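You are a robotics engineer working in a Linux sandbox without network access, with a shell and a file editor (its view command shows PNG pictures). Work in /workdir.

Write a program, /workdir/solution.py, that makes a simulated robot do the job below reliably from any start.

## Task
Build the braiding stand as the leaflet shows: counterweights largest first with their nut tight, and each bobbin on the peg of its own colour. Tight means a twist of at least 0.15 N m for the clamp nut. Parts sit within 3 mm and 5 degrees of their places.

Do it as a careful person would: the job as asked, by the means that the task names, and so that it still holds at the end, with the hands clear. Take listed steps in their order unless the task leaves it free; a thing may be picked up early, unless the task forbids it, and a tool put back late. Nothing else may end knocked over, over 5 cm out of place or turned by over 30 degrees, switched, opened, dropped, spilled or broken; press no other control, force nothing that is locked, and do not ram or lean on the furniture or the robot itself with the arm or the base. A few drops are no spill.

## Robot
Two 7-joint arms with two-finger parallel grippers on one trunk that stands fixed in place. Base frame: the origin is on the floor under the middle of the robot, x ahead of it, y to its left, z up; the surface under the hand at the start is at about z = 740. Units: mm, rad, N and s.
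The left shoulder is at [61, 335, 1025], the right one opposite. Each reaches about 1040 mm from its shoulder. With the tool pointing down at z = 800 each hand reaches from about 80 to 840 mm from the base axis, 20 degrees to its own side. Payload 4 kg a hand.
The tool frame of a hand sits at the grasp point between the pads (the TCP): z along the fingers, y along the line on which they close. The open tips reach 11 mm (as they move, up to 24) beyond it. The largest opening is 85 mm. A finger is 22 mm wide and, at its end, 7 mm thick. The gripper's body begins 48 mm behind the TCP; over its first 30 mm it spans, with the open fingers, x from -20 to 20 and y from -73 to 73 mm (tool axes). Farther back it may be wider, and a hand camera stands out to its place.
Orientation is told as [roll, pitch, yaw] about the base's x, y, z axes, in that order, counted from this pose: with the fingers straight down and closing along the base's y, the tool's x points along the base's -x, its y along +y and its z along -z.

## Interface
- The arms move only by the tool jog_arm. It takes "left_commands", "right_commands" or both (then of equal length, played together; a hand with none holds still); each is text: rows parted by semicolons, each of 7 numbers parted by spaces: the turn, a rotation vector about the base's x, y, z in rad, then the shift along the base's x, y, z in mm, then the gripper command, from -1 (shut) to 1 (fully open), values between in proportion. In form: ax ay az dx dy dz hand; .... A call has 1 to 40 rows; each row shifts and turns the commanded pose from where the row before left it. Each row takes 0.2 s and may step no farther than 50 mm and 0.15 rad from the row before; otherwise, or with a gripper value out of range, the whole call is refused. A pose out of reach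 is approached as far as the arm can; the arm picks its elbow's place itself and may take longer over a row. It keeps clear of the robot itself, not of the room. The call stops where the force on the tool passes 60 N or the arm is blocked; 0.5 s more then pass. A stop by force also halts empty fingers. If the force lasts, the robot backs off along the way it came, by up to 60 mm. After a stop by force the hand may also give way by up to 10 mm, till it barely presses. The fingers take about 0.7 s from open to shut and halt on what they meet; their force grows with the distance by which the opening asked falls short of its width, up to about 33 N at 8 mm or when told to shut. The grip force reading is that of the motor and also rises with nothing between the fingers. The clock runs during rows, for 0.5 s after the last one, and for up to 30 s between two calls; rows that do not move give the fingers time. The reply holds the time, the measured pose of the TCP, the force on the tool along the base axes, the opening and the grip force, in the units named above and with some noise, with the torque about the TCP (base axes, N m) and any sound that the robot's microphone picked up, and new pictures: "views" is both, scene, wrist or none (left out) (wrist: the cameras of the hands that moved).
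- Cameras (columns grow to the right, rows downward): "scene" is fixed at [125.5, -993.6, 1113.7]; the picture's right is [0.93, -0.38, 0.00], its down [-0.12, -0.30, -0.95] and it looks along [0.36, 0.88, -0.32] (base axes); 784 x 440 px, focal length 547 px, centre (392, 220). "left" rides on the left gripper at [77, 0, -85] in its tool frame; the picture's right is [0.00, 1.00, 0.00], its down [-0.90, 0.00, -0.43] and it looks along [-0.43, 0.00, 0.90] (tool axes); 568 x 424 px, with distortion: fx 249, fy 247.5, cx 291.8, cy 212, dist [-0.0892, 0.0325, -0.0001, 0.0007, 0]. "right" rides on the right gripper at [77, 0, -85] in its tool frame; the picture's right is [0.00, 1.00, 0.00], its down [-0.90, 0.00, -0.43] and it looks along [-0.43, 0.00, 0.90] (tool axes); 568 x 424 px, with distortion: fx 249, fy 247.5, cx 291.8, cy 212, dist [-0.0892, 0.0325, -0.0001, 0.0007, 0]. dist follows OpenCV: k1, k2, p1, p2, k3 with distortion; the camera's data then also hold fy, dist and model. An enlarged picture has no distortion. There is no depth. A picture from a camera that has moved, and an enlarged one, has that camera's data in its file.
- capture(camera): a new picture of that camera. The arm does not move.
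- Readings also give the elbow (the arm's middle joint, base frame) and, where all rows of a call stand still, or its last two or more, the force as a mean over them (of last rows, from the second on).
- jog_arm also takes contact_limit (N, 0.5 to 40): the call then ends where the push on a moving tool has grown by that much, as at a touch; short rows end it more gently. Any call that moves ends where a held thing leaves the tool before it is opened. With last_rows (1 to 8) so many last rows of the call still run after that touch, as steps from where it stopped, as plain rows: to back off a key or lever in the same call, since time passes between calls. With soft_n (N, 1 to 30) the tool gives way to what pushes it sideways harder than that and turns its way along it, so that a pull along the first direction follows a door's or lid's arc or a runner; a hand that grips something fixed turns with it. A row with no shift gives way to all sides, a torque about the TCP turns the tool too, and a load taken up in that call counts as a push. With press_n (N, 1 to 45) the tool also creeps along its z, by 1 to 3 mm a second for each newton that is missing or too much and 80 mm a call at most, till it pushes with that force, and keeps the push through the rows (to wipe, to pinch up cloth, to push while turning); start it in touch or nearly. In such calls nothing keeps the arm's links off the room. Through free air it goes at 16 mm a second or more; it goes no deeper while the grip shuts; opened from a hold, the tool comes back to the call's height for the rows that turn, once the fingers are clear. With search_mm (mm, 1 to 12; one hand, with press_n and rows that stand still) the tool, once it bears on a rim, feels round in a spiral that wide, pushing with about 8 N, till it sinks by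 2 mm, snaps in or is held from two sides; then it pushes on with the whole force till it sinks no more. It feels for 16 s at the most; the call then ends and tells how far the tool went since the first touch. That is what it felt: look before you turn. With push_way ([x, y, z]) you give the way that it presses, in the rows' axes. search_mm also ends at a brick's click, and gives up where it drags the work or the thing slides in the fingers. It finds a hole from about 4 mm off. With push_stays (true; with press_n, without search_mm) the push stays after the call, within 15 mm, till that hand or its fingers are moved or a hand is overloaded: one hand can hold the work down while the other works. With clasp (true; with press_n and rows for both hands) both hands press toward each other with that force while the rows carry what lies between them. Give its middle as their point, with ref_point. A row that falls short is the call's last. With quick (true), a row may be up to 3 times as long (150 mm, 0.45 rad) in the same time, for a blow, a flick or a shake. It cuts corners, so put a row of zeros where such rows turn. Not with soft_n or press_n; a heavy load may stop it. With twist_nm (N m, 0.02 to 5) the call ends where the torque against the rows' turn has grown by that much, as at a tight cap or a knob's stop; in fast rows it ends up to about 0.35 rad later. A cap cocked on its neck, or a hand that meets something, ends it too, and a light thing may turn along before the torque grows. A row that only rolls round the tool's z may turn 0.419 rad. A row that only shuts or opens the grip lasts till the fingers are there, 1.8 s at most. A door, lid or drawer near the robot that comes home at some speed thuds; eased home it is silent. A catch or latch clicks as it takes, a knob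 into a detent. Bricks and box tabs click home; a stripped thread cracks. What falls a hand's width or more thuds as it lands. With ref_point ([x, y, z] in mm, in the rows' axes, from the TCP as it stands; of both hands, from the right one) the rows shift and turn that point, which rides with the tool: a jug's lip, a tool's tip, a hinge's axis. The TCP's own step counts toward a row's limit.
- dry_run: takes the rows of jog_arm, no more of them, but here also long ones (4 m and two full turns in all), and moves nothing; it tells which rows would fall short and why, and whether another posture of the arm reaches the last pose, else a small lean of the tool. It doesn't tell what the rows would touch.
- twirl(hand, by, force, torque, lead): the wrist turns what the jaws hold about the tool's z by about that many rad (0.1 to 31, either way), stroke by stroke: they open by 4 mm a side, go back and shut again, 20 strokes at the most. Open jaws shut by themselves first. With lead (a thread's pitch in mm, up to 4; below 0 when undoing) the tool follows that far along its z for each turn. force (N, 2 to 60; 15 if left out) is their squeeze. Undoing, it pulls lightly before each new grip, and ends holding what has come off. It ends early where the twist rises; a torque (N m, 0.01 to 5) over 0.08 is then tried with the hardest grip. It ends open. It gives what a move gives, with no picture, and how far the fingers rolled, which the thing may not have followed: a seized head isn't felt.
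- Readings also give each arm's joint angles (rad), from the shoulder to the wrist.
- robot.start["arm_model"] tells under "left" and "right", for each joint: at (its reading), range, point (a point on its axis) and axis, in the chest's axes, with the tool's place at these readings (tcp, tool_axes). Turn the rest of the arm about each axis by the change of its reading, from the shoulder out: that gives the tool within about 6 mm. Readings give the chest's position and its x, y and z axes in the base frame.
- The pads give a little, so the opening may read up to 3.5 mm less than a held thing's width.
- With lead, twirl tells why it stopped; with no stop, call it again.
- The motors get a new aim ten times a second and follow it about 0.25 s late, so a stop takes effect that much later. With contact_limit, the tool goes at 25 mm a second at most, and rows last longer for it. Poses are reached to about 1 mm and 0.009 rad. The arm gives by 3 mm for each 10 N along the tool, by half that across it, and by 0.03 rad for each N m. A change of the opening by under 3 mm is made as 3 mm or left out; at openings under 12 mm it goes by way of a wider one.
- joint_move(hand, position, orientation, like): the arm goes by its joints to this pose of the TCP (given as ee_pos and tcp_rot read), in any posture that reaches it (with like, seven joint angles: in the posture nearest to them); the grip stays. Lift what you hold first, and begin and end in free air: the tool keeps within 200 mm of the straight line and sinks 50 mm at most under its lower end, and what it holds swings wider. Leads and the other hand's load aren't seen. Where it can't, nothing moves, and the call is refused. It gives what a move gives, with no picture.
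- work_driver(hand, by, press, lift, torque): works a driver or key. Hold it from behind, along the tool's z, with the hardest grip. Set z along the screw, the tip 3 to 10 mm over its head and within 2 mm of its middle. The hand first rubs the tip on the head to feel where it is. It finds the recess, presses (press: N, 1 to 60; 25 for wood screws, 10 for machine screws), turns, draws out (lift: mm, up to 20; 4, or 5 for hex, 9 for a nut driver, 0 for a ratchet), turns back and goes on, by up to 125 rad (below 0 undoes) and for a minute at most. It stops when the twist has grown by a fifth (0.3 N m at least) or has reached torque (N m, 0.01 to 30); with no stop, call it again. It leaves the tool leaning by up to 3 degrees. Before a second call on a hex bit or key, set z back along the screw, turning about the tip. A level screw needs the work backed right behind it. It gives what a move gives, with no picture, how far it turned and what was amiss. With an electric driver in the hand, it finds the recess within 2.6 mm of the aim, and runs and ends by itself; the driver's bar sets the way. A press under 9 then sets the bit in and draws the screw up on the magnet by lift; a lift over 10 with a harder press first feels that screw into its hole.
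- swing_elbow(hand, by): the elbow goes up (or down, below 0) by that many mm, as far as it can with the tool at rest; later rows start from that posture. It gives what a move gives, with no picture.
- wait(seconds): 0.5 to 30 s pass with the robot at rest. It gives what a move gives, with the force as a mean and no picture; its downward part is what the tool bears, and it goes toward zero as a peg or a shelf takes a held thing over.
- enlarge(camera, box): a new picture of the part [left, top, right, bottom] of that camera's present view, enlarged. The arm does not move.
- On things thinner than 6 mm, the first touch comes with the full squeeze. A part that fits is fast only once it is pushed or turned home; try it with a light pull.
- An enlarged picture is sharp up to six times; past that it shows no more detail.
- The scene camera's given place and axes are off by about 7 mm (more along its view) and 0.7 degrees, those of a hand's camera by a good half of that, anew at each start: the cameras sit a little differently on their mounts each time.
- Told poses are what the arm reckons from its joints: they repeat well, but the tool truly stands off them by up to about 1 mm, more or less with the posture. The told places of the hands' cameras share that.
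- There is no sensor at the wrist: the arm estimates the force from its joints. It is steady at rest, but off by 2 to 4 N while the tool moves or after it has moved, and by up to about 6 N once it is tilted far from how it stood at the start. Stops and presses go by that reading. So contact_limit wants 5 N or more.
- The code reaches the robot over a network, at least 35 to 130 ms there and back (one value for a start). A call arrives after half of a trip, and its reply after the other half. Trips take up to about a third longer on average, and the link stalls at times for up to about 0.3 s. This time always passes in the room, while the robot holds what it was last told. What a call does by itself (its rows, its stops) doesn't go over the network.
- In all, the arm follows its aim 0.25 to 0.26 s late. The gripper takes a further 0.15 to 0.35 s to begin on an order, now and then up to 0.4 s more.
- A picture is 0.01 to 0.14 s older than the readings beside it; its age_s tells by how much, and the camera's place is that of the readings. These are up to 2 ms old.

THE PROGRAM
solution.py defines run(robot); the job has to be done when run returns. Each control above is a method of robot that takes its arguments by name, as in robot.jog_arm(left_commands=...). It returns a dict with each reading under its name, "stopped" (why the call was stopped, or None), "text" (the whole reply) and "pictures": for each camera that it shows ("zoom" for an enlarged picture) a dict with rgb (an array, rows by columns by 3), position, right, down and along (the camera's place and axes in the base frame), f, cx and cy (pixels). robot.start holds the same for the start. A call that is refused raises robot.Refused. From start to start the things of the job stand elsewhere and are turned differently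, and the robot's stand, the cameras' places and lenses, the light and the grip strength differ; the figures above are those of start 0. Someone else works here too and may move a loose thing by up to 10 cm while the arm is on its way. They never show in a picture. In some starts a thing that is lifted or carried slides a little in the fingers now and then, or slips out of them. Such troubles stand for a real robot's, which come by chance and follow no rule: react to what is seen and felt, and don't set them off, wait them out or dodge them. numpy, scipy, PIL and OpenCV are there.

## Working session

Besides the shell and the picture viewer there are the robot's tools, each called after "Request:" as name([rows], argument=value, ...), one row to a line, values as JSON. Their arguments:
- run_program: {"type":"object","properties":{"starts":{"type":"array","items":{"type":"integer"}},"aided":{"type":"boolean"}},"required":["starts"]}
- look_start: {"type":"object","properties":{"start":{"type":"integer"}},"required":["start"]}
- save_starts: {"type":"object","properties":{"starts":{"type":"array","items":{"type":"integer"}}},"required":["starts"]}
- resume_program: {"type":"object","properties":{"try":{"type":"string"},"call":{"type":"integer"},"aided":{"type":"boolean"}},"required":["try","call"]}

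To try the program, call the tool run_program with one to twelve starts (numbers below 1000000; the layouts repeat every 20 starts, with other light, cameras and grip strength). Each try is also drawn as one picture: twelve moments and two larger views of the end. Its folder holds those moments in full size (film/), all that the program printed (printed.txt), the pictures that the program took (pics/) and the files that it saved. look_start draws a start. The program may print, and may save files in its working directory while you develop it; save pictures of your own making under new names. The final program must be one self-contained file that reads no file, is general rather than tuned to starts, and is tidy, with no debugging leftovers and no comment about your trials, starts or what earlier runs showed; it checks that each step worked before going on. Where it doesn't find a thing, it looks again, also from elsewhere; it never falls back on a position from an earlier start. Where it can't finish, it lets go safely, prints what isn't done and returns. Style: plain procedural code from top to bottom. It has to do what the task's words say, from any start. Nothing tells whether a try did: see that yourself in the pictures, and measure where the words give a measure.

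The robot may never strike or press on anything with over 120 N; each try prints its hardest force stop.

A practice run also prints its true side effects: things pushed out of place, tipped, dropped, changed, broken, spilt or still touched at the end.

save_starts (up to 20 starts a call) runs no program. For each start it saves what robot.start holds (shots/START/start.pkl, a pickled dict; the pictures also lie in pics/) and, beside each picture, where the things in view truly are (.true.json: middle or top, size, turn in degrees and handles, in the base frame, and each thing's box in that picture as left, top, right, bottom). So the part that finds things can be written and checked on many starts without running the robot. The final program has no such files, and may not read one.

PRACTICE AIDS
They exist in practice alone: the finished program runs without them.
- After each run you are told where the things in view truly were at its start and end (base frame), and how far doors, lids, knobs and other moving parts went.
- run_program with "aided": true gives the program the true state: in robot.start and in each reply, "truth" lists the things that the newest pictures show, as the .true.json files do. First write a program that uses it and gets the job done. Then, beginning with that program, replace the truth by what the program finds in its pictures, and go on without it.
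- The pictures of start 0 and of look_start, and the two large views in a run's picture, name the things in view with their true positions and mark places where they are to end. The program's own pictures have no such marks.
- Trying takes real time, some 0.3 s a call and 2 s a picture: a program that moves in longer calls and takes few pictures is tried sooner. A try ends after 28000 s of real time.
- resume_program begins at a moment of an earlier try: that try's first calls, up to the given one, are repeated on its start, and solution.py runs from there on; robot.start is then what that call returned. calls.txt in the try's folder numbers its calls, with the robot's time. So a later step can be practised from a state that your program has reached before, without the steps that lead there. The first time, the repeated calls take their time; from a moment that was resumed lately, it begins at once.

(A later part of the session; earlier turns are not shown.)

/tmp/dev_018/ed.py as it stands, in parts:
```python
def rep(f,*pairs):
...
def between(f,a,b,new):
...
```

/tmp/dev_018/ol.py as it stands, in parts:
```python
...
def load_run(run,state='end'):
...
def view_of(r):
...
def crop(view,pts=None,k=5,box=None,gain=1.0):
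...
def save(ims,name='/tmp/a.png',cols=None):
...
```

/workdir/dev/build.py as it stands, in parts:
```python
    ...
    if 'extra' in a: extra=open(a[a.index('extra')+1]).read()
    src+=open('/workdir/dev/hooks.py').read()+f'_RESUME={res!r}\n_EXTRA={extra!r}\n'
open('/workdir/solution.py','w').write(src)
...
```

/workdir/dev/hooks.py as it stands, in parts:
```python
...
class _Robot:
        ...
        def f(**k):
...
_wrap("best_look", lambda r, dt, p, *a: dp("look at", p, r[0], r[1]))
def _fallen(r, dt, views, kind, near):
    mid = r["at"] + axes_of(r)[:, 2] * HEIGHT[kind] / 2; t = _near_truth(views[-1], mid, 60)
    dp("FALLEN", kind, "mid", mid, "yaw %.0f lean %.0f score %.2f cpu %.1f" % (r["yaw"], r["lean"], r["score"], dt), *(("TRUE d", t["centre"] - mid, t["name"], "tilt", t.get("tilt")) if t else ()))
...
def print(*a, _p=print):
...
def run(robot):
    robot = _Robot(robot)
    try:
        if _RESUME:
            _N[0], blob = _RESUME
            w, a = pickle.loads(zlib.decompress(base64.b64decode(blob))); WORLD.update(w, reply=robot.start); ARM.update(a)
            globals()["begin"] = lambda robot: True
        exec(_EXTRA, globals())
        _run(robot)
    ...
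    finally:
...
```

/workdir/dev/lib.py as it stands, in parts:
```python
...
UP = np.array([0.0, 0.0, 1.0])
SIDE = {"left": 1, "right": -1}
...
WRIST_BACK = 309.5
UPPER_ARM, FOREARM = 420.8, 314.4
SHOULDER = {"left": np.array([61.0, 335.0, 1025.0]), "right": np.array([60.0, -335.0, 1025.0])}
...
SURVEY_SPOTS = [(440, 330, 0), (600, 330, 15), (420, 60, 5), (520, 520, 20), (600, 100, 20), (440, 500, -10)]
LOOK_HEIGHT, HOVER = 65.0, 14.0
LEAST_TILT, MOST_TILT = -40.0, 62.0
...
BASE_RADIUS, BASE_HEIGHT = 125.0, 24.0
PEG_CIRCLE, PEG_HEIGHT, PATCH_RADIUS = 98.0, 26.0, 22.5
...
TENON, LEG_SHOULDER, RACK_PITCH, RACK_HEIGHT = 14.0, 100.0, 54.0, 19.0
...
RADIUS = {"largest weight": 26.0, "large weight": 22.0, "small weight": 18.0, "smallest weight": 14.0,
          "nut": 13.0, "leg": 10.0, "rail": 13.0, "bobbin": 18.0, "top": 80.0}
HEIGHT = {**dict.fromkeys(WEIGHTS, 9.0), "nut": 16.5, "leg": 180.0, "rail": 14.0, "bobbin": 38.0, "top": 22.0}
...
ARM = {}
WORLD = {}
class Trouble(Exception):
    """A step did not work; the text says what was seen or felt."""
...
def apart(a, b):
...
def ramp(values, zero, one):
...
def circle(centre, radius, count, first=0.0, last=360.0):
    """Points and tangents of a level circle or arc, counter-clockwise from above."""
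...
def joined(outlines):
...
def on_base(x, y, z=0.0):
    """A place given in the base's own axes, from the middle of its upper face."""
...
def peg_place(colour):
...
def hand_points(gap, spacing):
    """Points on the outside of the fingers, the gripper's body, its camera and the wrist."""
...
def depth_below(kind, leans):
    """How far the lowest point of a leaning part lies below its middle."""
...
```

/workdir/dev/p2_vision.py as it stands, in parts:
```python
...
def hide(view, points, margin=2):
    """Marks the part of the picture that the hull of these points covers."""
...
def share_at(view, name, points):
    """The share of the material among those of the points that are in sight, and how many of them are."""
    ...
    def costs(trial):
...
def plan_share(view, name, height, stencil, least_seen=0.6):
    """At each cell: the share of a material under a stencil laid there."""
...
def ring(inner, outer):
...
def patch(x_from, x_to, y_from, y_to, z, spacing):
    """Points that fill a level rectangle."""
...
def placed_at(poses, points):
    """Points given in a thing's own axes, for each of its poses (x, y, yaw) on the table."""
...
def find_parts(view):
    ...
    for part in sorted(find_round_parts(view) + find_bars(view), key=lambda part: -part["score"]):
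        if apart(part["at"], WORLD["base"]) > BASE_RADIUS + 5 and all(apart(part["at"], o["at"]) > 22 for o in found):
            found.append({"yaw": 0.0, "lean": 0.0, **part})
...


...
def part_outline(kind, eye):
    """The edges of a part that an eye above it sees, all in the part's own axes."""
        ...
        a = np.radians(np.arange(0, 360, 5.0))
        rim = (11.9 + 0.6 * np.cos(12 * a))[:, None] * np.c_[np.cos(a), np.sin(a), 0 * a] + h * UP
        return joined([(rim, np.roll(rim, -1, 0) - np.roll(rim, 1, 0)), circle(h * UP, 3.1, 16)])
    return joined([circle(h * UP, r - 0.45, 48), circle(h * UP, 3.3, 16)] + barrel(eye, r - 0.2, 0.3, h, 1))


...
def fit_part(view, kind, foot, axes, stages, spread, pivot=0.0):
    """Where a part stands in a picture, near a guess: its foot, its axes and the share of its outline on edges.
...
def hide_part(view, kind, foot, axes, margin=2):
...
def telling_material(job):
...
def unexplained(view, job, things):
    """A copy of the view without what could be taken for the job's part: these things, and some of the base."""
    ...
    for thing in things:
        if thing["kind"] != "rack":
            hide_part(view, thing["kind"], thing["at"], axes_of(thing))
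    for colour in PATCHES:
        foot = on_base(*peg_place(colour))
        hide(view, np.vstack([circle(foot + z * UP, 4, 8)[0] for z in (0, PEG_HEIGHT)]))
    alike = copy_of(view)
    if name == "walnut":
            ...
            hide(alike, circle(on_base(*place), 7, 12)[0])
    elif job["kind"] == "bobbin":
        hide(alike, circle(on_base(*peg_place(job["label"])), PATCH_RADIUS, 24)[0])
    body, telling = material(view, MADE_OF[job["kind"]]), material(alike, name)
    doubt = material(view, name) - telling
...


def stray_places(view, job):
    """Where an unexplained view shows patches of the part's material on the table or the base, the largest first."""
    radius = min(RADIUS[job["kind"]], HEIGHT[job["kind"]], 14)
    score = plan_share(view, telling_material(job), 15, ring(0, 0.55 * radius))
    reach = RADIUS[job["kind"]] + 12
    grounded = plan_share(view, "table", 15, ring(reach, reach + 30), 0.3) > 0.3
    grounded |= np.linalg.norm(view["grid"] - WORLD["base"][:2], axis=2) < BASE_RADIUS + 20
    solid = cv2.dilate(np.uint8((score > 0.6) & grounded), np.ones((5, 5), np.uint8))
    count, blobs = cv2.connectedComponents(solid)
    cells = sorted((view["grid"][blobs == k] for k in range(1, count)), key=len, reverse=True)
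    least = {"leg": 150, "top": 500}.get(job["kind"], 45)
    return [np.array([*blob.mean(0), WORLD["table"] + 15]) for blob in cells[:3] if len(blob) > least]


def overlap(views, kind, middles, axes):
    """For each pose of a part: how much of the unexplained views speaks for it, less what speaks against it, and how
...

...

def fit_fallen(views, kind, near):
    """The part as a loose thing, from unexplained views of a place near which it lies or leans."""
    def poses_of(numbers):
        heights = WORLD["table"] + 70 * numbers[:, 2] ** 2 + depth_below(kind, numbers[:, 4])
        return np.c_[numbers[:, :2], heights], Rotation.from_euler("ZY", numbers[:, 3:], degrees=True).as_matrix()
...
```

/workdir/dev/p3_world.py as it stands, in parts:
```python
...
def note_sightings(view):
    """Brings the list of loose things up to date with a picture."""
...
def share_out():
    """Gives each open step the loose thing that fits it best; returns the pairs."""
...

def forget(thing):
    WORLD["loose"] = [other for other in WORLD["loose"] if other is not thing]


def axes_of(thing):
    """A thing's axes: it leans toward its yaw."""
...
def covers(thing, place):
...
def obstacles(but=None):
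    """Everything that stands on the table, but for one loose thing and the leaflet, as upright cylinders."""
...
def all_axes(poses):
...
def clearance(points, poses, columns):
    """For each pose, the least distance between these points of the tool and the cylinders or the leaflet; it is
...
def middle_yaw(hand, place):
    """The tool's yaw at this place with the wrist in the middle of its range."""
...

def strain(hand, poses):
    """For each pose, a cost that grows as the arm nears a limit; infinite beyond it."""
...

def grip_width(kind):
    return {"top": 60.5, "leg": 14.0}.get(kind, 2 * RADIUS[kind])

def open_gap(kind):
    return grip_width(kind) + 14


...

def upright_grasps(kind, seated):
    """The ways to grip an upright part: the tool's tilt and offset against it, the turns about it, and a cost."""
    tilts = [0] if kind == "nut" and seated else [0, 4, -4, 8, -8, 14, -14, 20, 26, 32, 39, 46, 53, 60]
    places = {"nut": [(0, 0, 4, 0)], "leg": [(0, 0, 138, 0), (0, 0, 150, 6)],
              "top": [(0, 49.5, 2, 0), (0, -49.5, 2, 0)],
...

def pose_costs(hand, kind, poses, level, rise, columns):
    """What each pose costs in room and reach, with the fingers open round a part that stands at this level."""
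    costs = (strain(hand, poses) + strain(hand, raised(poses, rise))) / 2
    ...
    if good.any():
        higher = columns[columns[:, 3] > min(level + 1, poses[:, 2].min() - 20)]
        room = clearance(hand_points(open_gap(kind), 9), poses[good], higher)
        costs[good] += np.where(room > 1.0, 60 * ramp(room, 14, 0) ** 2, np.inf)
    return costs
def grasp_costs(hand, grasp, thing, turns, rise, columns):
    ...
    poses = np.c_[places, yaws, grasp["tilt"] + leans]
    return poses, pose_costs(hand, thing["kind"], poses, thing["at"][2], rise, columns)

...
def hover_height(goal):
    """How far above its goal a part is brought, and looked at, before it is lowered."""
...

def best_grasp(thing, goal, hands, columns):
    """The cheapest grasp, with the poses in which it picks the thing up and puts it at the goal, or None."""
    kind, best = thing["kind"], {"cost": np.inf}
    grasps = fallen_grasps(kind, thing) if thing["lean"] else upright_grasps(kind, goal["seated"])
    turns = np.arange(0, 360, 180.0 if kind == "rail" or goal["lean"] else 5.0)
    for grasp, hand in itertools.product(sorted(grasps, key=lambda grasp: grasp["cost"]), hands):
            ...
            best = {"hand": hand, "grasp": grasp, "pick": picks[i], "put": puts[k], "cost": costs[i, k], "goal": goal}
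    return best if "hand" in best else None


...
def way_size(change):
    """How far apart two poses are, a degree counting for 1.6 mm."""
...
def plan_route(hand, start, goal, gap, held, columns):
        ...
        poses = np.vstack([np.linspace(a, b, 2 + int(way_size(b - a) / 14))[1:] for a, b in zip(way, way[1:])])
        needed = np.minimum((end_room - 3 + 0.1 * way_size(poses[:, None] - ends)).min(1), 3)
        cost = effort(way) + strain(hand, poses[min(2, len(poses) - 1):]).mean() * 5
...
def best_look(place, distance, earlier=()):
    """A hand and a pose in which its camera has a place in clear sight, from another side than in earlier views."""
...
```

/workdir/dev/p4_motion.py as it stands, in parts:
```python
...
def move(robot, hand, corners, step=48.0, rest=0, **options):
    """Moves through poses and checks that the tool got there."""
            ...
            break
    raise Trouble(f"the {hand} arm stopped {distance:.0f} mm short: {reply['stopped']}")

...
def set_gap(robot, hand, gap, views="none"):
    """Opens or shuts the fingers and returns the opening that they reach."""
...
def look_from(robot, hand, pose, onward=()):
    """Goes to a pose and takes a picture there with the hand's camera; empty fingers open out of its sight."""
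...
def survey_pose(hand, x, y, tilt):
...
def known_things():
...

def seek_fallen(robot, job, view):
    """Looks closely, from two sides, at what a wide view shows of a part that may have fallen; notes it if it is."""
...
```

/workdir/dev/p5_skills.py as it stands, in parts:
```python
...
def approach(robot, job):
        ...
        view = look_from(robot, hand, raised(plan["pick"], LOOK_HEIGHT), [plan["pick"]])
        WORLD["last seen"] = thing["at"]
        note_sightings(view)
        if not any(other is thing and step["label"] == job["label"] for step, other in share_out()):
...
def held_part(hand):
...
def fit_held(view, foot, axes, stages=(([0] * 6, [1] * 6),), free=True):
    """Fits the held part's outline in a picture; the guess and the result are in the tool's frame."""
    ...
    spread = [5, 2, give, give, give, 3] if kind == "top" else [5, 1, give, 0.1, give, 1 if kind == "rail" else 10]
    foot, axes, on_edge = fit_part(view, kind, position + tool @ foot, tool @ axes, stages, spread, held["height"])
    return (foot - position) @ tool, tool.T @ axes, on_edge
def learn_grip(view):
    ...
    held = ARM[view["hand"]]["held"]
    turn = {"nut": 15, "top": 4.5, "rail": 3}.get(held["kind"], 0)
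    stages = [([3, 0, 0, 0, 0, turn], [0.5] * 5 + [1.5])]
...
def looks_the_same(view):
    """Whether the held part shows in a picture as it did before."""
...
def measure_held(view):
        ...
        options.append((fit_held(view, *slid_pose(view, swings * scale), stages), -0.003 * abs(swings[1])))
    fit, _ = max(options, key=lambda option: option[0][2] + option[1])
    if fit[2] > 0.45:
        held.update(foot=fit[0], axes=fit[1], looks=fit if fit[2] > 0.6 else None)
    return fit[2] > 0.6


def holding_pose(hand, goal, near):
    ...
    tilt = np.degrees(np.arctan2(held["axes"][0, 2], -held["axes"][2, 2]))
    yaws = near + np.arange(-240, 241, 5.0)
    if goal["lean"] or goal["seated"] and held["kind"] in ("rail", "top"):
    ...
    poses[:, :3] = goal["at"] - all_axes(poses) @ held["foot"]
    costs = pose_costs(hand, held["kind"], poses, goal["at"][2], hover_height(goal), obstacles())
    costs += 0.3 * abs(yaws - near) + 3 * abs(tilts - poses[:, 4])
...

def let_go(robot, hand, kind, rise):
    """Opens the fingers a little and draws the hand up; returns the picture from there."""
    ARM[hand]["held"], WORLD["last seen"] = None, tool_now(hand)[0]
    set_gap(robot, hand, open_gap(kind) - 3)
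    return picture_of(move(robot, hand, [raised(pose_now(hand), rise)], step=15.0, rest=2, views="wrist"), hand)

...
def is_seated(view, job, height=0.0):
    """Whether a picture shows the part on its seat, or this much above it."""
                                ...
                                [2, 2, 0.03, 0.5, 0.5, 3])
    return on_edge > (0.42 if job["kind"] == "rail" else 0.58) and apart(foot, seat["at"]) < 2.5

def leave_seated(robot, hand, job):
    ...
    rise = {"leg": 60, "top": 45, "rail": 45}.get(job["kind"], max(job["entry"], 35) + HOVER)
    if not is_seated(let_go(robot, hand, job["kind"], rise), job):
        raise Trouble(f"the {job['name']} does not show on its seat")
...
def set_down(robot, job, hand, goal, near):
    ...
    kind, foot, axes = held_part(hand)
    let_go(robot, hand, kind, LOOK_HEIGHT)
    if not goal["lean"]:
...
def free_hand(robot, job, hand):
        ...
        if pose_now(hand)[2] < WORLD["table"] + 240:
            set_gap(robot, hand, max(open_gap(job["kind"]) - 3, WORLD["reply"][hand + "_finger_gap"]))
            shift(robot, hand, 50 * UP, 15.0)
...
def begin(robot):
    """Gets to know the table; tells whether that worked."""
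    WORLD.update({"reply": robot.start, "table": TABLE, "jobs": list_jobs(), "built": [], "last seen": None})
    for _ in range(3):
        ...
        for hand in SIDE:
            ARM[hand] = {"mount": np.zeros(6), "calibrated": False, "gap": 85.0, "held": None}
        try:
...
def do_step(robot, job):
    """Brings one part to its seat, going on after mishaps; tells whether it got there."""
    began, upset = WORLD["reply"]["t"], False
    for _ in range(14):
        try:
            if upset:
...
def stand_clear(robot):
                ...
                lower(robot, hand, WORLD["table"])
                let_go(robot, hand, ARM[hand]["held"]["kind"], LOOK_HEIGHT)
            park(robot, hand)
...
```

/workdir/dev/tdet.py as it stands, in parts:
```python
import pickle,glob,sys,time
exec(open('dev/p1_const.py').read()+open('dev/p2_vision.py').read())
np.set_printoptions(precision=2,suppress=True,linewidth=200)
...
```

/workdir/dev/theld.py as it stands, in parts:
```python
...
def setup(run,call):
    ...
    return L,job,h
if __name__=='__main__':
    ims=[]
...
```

```bash
cd /workdir; cat > /tmp/e.py <<'E'
exec(open('/workdir/dev/ed.py').read())
# --- vision
rep('p2_vision.py',('''        rim = (11.9 + 0.6 * np.cos(12 * a))[:, None] * np.c_[np.cos(a), np.sin(a), 0 * a] + h * UP
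        return joined([(rim, np.roll(rim, -1, 0) - np.roll(rim, 1, 0)), circle(h * UP, 3.1, 16)])''',
'''        rim = (11.9 + 0.6 * np.cos(12 * a))[:, None] * np.c_[np.cos(a), np.sin(a), 0 * a]
        along, near = np.roll(rim, -1, 0) - np.roll(rim, 1, 0), np.argsort(-rim @ eye)[:24]
        return joined([(rim + h * UP, along), (rim[near] + 6 * UP, along[near]), circle(h * UP, 3.1, 16)])'''),
('''        if thing["kind"] != "rack":
            hide_part(view, thing["kind"], thing["at"], axes_of(thing))
''','''        if thing["kind"] != "rack":
            hide_part(view, thing["kind"], thing["at"], axes_of(thing))
        elif name == "black":
            box = np.vstack([patch(-112, 112, -27, 27, z, 300) for z in (0, RACK_HEIGHT)])
            hide(view, placed_at([*thing["at"][:2], thing["yaw"]], box))
'''),
('''    elif job["kind"] == "bobbin":
        hide(alike, circle(on_base(*peg_place(job["label"])), PATCH_RADIUS, 24)[0])
''','''    for colour in {"brass": ("yellow", "orange"), job["label"] + " thread": (job["label"],)}.get(name, ()):
        hide(alike, circle(on_base(*peg_place(colour)), PATCH_RADIUS, 24)[0])
'''),
('''def fit_fallen(views, kind, near):
    """The part as a loose thing, from unexplained views of a place near which it lies or leans."""
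    def poses_of(numbers):
        heights = WORLD["table"] + 70 * numbers[:, 2] ** 2 + depth_below(kind, numbers[:, 4])''',
'''def fit_fallen(views, kind, near, columns):
    """The part as a loose thing, from unexplained views of a place near which it lies, or leans on the columns."""
    below = columns[(columns[:, 2] > 10) & (np.linalg.norm(columns[:, :2] - near[:2], axis=1) < columns[:, 2] + 40)]
    highest = min(below[:, 3].max(initial=WORLD["table"]) - WORLD["table"] + 4, 130)

    def poses_of(numbers):
        heights = WORLD["table"] + highest * numbers[:, 2] ** 2 + depth_below(kind, numbers[:, 4])'''),
('''        if apart(part["at"], WORLD["base"]) > BASE_RADIUS + 5 and all(apart(part["at"], o["at"]) > 22 for o in found):''',
'''        on_table = apart(part["at"], WORLD["base"]) > BASE_RADIUS + 5 and part["at"][0] > WORLD["edge"]
        if on_table and all(apart(part["at"], other["at"]) > 22 for other in found):'''))
between('p2_vision.py','def stray_places(','def overlap(','''def stray_places(view, job):
    """Where an unexplained view shows patches of the part's material on the table or the base, the largest first."""
    kind = job["kind"]
    score = plan_share(view, telling_material(job), 15, ring(0, 0.55 * min(RADIUS[kind], HEIGHT[kind], 14)))
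    grounded = plan_share(view, "table", 15, ring(RADIUS[kind] + 12, RADIUS[kind] + 42), 0.3) > 0.35
    grounded |= np.linalg.norm(view["grid"] - WORLD["base"][:2], axis=2) < BASE_RADIUS + 20
    grounded &= view["grid"][..., 0] > WORLD["edge"]
    count, blobs = cv2.connectedComponents(cv2.dilate(np.uint8(score > 0.6), np.ones((5, 5), np.uint8)))
    least, most = {"leg": (150, 5000), "top": (500, 20000), "nut": (45, 900)}.get(kind, (45, 2500))
    cells = [view["grid"][blobs == k] for k in range(1, count) if grounded[blobs == k].mean() > 0.5]
    return [np.array([*blob.mean(0), WORLD["table"] + 15])
            for blob in sorted(cells, key=len, reverse=True) if least < len(blob) < most]


''')
# --- planning
between('p3_world.py','def strain(','def grip_width(','''def wall(values, start, steep, end, weight=12.0):
    """A cost that rises gently from a start, steeply near the end of a range, and is infinite beyond it."""
    cost = weight * ramp(values, start, steep) ** 2 + 150 * ramp(values, steep, end)
    return np.where(ramp(values, steep, end) < 1, cost, np.inf)


def strain(hand, poses):
    """For each pose, a cost that grows as the arm nears a limit, the trunk, or a pose that it has failed to reach."""
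    fingers = all_axes(poses)[:, :, 2]
    wrist = poses[:, :3] - WRIST_BACK * fingers
    length = np.linalg.norm(wrist - SHOULDER[hand], axis=1)
    ahead = (wrist - SHOULDER[hand]) / length[:, None]
    above = UP - ahead * ahead[:, 2:]
    above /= np.linalg.norm(above, axis=1, keepdims=True)
    cosine = np.clip((length ** 2 + FOREARM ** 2 - UPPER_ARM ** 2) / (2 * length * FOREARM), -1, 1)[:, None]
    bend = np.arccos(((cosine * ahead - np.sqrt(1 - cosine ** 2) * above) * fingers).sum(1).clip(-1, 1))
    lean = np.arccos(ahead[:, 2]) - np.arcsin(FOREARM / UPPER_ARM * np.sqrt(1 - cosine[:, 0] ** 2))
    cost = (wall(length, 690, 726, 731) + wall(length, 340, 288, 280) + wall(bend, 0.6, 0.31, 0.27)
            + wall(bend, 1.75, 1.96, 2.0) + wall(abs(poses[:, 3] - middle_yaw(hand, wrist)), 110, 172, 180)
            + wall(wrist[:, 0], 220, 150, 130) + 20 * ramp(lean, 0.25, 0)
            + 20 * ramp(-SIDE[hand] * poses[:, 1], 60, 330))
    for missed in ARM[hand]["missed"]:
        cost += 200 * ramp(way_size(poses - missed), 70, 0)
    return np.where((poses[:, 4] > LEAST_TILT - 2) & (poses[:, 4] < MOST_TILT + 2), cost, np.inf)


''')
rep('p3_world.py',('''def open_gap(kind):
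    return grip_width(kind) + 14
''','''def open_gap(kind, seated=False):
    """How far the fingers open round a part: less on its seat, where its place is sure and room is scarce."""
    return grip_width(kind) + (7 if seated else 14)
'''),
('''def upright_grasps(kind, seated):''','''def upright_grasps(kind, seated, fine):'''),
('''    tilts = [0] if kind == "nut" and seated else [0, 4, -4, 8, -8, 14, -14, 20, 26, 32, 39, 46, 53, 60]
''','''    tilts = [0, 4, -4, 8, -8, 14, -14, 20, 26, 32, 39, 46, 53, 60] + fine * [2, -2, 6, -6, 11, -11, 17, -17, -22, 56]
    tilts = [0] if kind == "nut" and seated else tilts
'''),
('''def pose_costs(hand, kind, poses, level, rise, columns):
    """What each pose costs in room and reach, with the fingers open round a part that stands at this level."""''',
'''def pose_costs(hand, thing, poses, rise, columns):
    """What each pose costs in room and reach, with the fingers open round a thing."""'''),
('''min(level + 1, poses[:, 2].min() - 20)]
        room = clearance(hand_points(open_gap(kind), 9), poses[good], higher)
        costs[good] += np.where(room > 1.0, 60 * ramp(room, 14, 0) ** 2, np.inf)''',
'''min(thing["at"][2] + 1, poses[:, 2].min() - 20)]
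        points = hand_points(open_gap(thing["kind"], thing.get("seated")), 9)
        costs[good] += wall(clearance(points, poses[good], higher), 14, 1, -2, 55)'''),
('''pose_costs(hand, thing["kind"], poses, thing["at"][2], rise, columns)''','''pose_costs(hand, thing, poses, rise, columns)'''),
('''def best_grasp(thing, goal, hands, columns):''','''def best_grasp(thing, goal, hands, columns, fine=False):'''),
('''upright_grasps(kind, goal["seated"])
    turns = np.arange(0, 360, 180.0 if kind == "rail" or goal["lean"] else 5.0)''','''upright_grasps(kind, goal["seated"], fine)
    turns = np.arange(0, 360, 180.0 if kind == "rail" or goal["lean"] else 2.5 if fine else 5.0)'''),
('''    return best if "hand" in best else None
''','''    if best["cost"] > 110 and goal["seated"] and not fine:
        return best_grasp(thing, goal, hands, columns, True)
    return best if "hand" in best else None
'''),
('''        needed = np.minimum((end_room - 3 + 0.1 * way_size(poses[:, None] - ends)).min(1), 3)''',
'''        needed = np.minimum((end_room - 3 + 0.1 * way_size((poses[:, None] - ends) * [1, 1, 0, 1, 1])).min(1), 3)'''),
('''def axes_of(thing):''','''def rule_out(label):
    """Forgets that things which no step wants for this label had ever looked like it."""
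    wanted = [thing for job, thing in share_out() if job["label"] == label]
    for thing in WORLD["loose"]:
        if not any(thing is other for other in wanted):
            thing["votes"].pop(label, None)


def axes_of(thing):'''))
# --- motion
rep('p4_motion.py',('''    raise Trouble(f"the {hand} arm stopped {distance:.0f} mm short''','''    if not reply["stopped"]:
        ARM[hand]["missed"].append(corners[-1])
    raise Trouble(f"the {hand} arm stopped {distance:.0f} mm short'''))
between('p4_motion.py','def seek_fallen(',None,'''def look_closely(robot, job, place):
    """Looks from two or three sides at a place where a part may have fallen; returns the part if it is there."""
    views, thing = [], {"score": 0.0}
    while len(views) < 3 and thing["score"] < 0.6:
        views.append(unexplained(look_from(robot, *best_look(place, 215, views)), job, known_things()))
        if len(views) > 1:
            thing = fit_fallen(views, job["kind"], place, obstacles())
            continue
        near = [other for other in stray_places(views[0], job) if apart(other, place) < 40 + HEIGHT[job["kind"]] / 4]
        if not near:
            break
        place = near[0]
    return thing if thing["score"] > 0.45 else None


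def seek_fallen(robot, job, view):
    """Follows up what a wide view shows of a part that may have fallen, and notes the part if it is found."""
    def visits(place):
        return sum(apart(place, other) < 30 for other in WORLD["searched"])

    places = [place for place in stray_places(unexplained(view, job, known_things()), job) if visits(place) < 4]
    for place in sorted(places, key=visits)[:3]:
        WORLD["searched"].append(place)
        thing = look_closely(robot, job, place)
        if thing:
            for other in WORLD["loose"]:
                if other["score"] < 0.65 and covers(thing, other["at"]):
                    forget(other)
            WORLD["loose"].append({**thing, "sharpness": np.inf, "votes": {job["label"]: 2.0}, "fallen": True})
            return


def loose_parts(robot, job):
    """The loose things that may serve for a step. While one is missing, it is sought where it was last seen, and then
    all over the table."""
    def found(least=0.0):
        return [thing for other, thing in share_out() if other["label"] == label and thing["votes"][label] > least]

    label, views = job["label"], []
    needed = sum(other["label"] == label for other in WORLD["jobs"])
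    spots = [(hand, survey_pose(hand, *spot)) for spot in SURVEY_SPOTS for hand in SIDE]
    for spot in [None, None] * (WORLD["last seen"] is not None) + spots:
        if len(found(0.1 if views and spot is None else 0.0)) >= needed:
            break
        spot = spot or best_look(np.array([*WORLD["last seen"][:2], WORLD["table"] + 20]), 300, views)
        views.append(look_from(robot, *spot))
        note_sightings(views[-1])
        if len(found(0.1)) < needed:
            seek_fallen(robot, job, views[-1])
    if not found():
        raise Trouble(f"the {job['name']} is not in sight")
    return found()
''')
# --- skills
rep('p5_skills.py',('''        WORLD["last seen"] = thing["at"]
''','''        if WORLD["last seen"] is None or thing["votes"][job["label"]] > 0.1:
            WORLD["last seen"] = thing["at"]
'''),
('''    forget(thing)
    move(robot, hand, [pose], step=5.0''','''    rule_out(job["label"])
    forget(thing)
    move(robot, hand, [pose], step=5.0'''),
('''    foot, axes, on_edge = fit_part(view, kind, position + tool @ foot''','''    stages = [([0] * 5 + [15], [1] * 5 + [3])] * (kind == "nut") + list(stages)
    foot, axes, on_edge = fit_part(view, kind, position + tool @ foot'''),
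('''turn = {"nut": 15, "top": 4.5, "rail": 3}.get''','''turn = {"top": 4.5, "rail": 3}.get'''),
('''    fit, _ = max(options, key=lambda option: option[0][2] + option[1])
    if fit[2] > 0.45:
        held.update(foot=fit[0], axes=fit[1], looks=fit if fit[2] > 0.6 else None)
    return fit[2] > 0.6
''','''    fit, _ = max(options, key=lambda option: option[0][2] + option[1])
    plain = fit[2] > (0.55 if fit is options[0][0] or held["kind"] == "leg" else 0.75)
    if fit[2] > 0.45:
        held.update(foot=fit[0], axes=fit[1], looks=fit if plain else None)
    return plain
'''),
('''    yaws = near + np.arange(-240, 241, 5.0)''','''    yaws = near + np.arange(-240, 241, 2.5)'''),
('''pose_costs(hand, held["kind"], poses, goal["at"][2], hover_height(goal), obstacles())''','''pose_costs(hand, goal, poses, hover_height(goal), obstacles())'''),
('''def let_go(robot, hand, kind, rise):''','''def let_go(robot, hand, gap, rise):'''),
('''    set_gap(robot, hand, open_gap(kind) - 3)
''','''    set_gap(robot, hand, gap)
'''),
('''let_go(robot, hand, job["kind"], rise)''','''let_go(robot, hand, open_gap(job["kind"], job["kind"] != "nut"), rise)'''),
('''    let_go(robot, hand, kind, LOOK_HEIGHT)''','''    let_go(robot, hand, open_gap(kind), LOOK_HEIGHT)'''),
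('''let_go(robot, hand, ARM[hand]["held"]["kind"], LOOK_HEIGHT)''','''let_go(robot, hand, open_gap(ARM[hand]["held"]["kind"]), LOOK_HEIGHT)'''),
('''max(open_gap(job["kind"]) - 3, WORLD''','''max(open_gap(job["kind"], True), WORLD'''),
('''    return on_edge > (0.42''','''    if job["kind"] == "nut" and share_at(view, "black", circle(foot + HEIGHT["nut"] * UP, 8, 16)[0])[0] < 0.4:
        return False
    return on_edge > (0.42'''),
('''"calibrated": False, "gap": 85.0, "held": None}''','''"calibrated": False, "gap": 85.0, "held": None, "missed": []}'''),
(''', "built": [], "last seen": None})''',''', "built": []})'''),
('''    began, upset = WORLD["reply"]["t"], False
''','''    began, upset = WORLD["reply"]["t"], False
    WORLD.update({"last seen": None, "searched": []})
'''))
rep('hooks.py',('def _fallen(r, dt, views, kind, near):','def _fallen(r, dt, views, kind, near, columns):'))
rep('ol.py',("ARM.update(a)\n","ARM.update(a)\n    WORLD.setdefault('edge',200); WORLD.setdefault('searched',[]); [ARM[h].setdefault('missed',[]) for h in ARM]\n"))
E
python3 /tmp/e.py; python3 dev/build.py; cat > /tmp/t8.py <<'E'
exec(open('/workdir/dev/theld.py').read().replace("__name__=='__main__'","0"))
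L,job,h=setup('019_start42',149); v=view_of(L[149]); print(ARM[h]['held']['looks'][2],looks_the_same(v),fit_held(v,*ARM[h]['held']['looks'][:2])[2])
ims=[]; _,foot,axes=held_part(h); f=fit_held(v,*ARM[h]['held']['looks'][:2]); p,t=v['tool']; foot,axes=p+t@f[0],t@f[1]
ims.append(crop(v,foot+part_outline('nut',(v['origin']-foot)@axes)[0]@axes.T,k=6,gain=0.6))
ARM[h]['held']=None
for n in (160,192,175,178,163,166):
    v=view_of(L[n]); u=unexplained(v,job,known_things()); print(n,np.round(stray_places(u,job)).tolist(),is_seated(v,job))
us=[unexplained(view_of(L[n]),job,known_things()) for n in (160,192)]
print(fit_fallen(us,'nut',stray_places(us[0],job)[0],obstacles()))
L=load_run('019_start42','055'); job=WORLD['jobs'][0]
for n in (55,63,68,71,85):
    v=view_of(L[n]); u=unexplained(v,job,known_things()); print(n,np.round(stray_places(u,job)).tolist())
save(ims)
E
python3 /tmp/t8.py
```

```text
built 2010 lines
0.7590361445783133 True 0.8271604938271605
160 [[613.0, -20.0, 755.0]] False
192 [[695.0, 126.0, 755.0], [613.0, -16.0, 755.0]] False
175 [[602.0, -10.0, 755.0], [765.0, -421.0, 755.0]] False
178 [] False
163 [] False
166 [] False
{'kind': 'nut', 'at': array([619.32, -29.29, 767.82]), 'yaw': np.float64(148.42224698546488), 'lean': np.float64(39.94352136109724), 'score': np.float64(0.8348080213031343)}
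55 [[561.0, -265.0, 755.0]]
63 []
68 []
71 [[559.0, -258.0, 755.0]]
85 [[555.0, -263.0, 755.0]]
```

View /tmp/a.png

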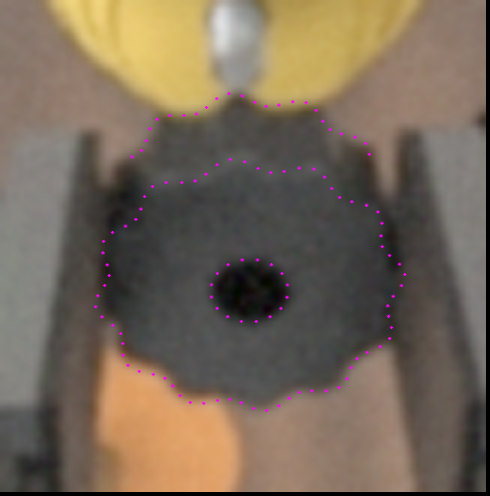

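```bash
cd /workdir; ls; ls dev; wc -l dev/p*.py solution.py
```

```text
dev
pics
runs
shots
solution.py
start0
tile.py
build.py
collect.py
dv.py
ed.py
hooks.py
lib.py
lib0.py
ol.py
p1_const.py
p2_vision.py
p3_world.py
p4_motion.py
p5_skills.py
tcal.py
tdet.py
theld.py
tplan.py
   196 dev/p1_const.py
   588 dev/p2_vision.py
   432 dev/p3_world.py
   275 dev/p4_motion.py
   411 dev/p5_skills.py
  2010 solution.py
  3912 total
```

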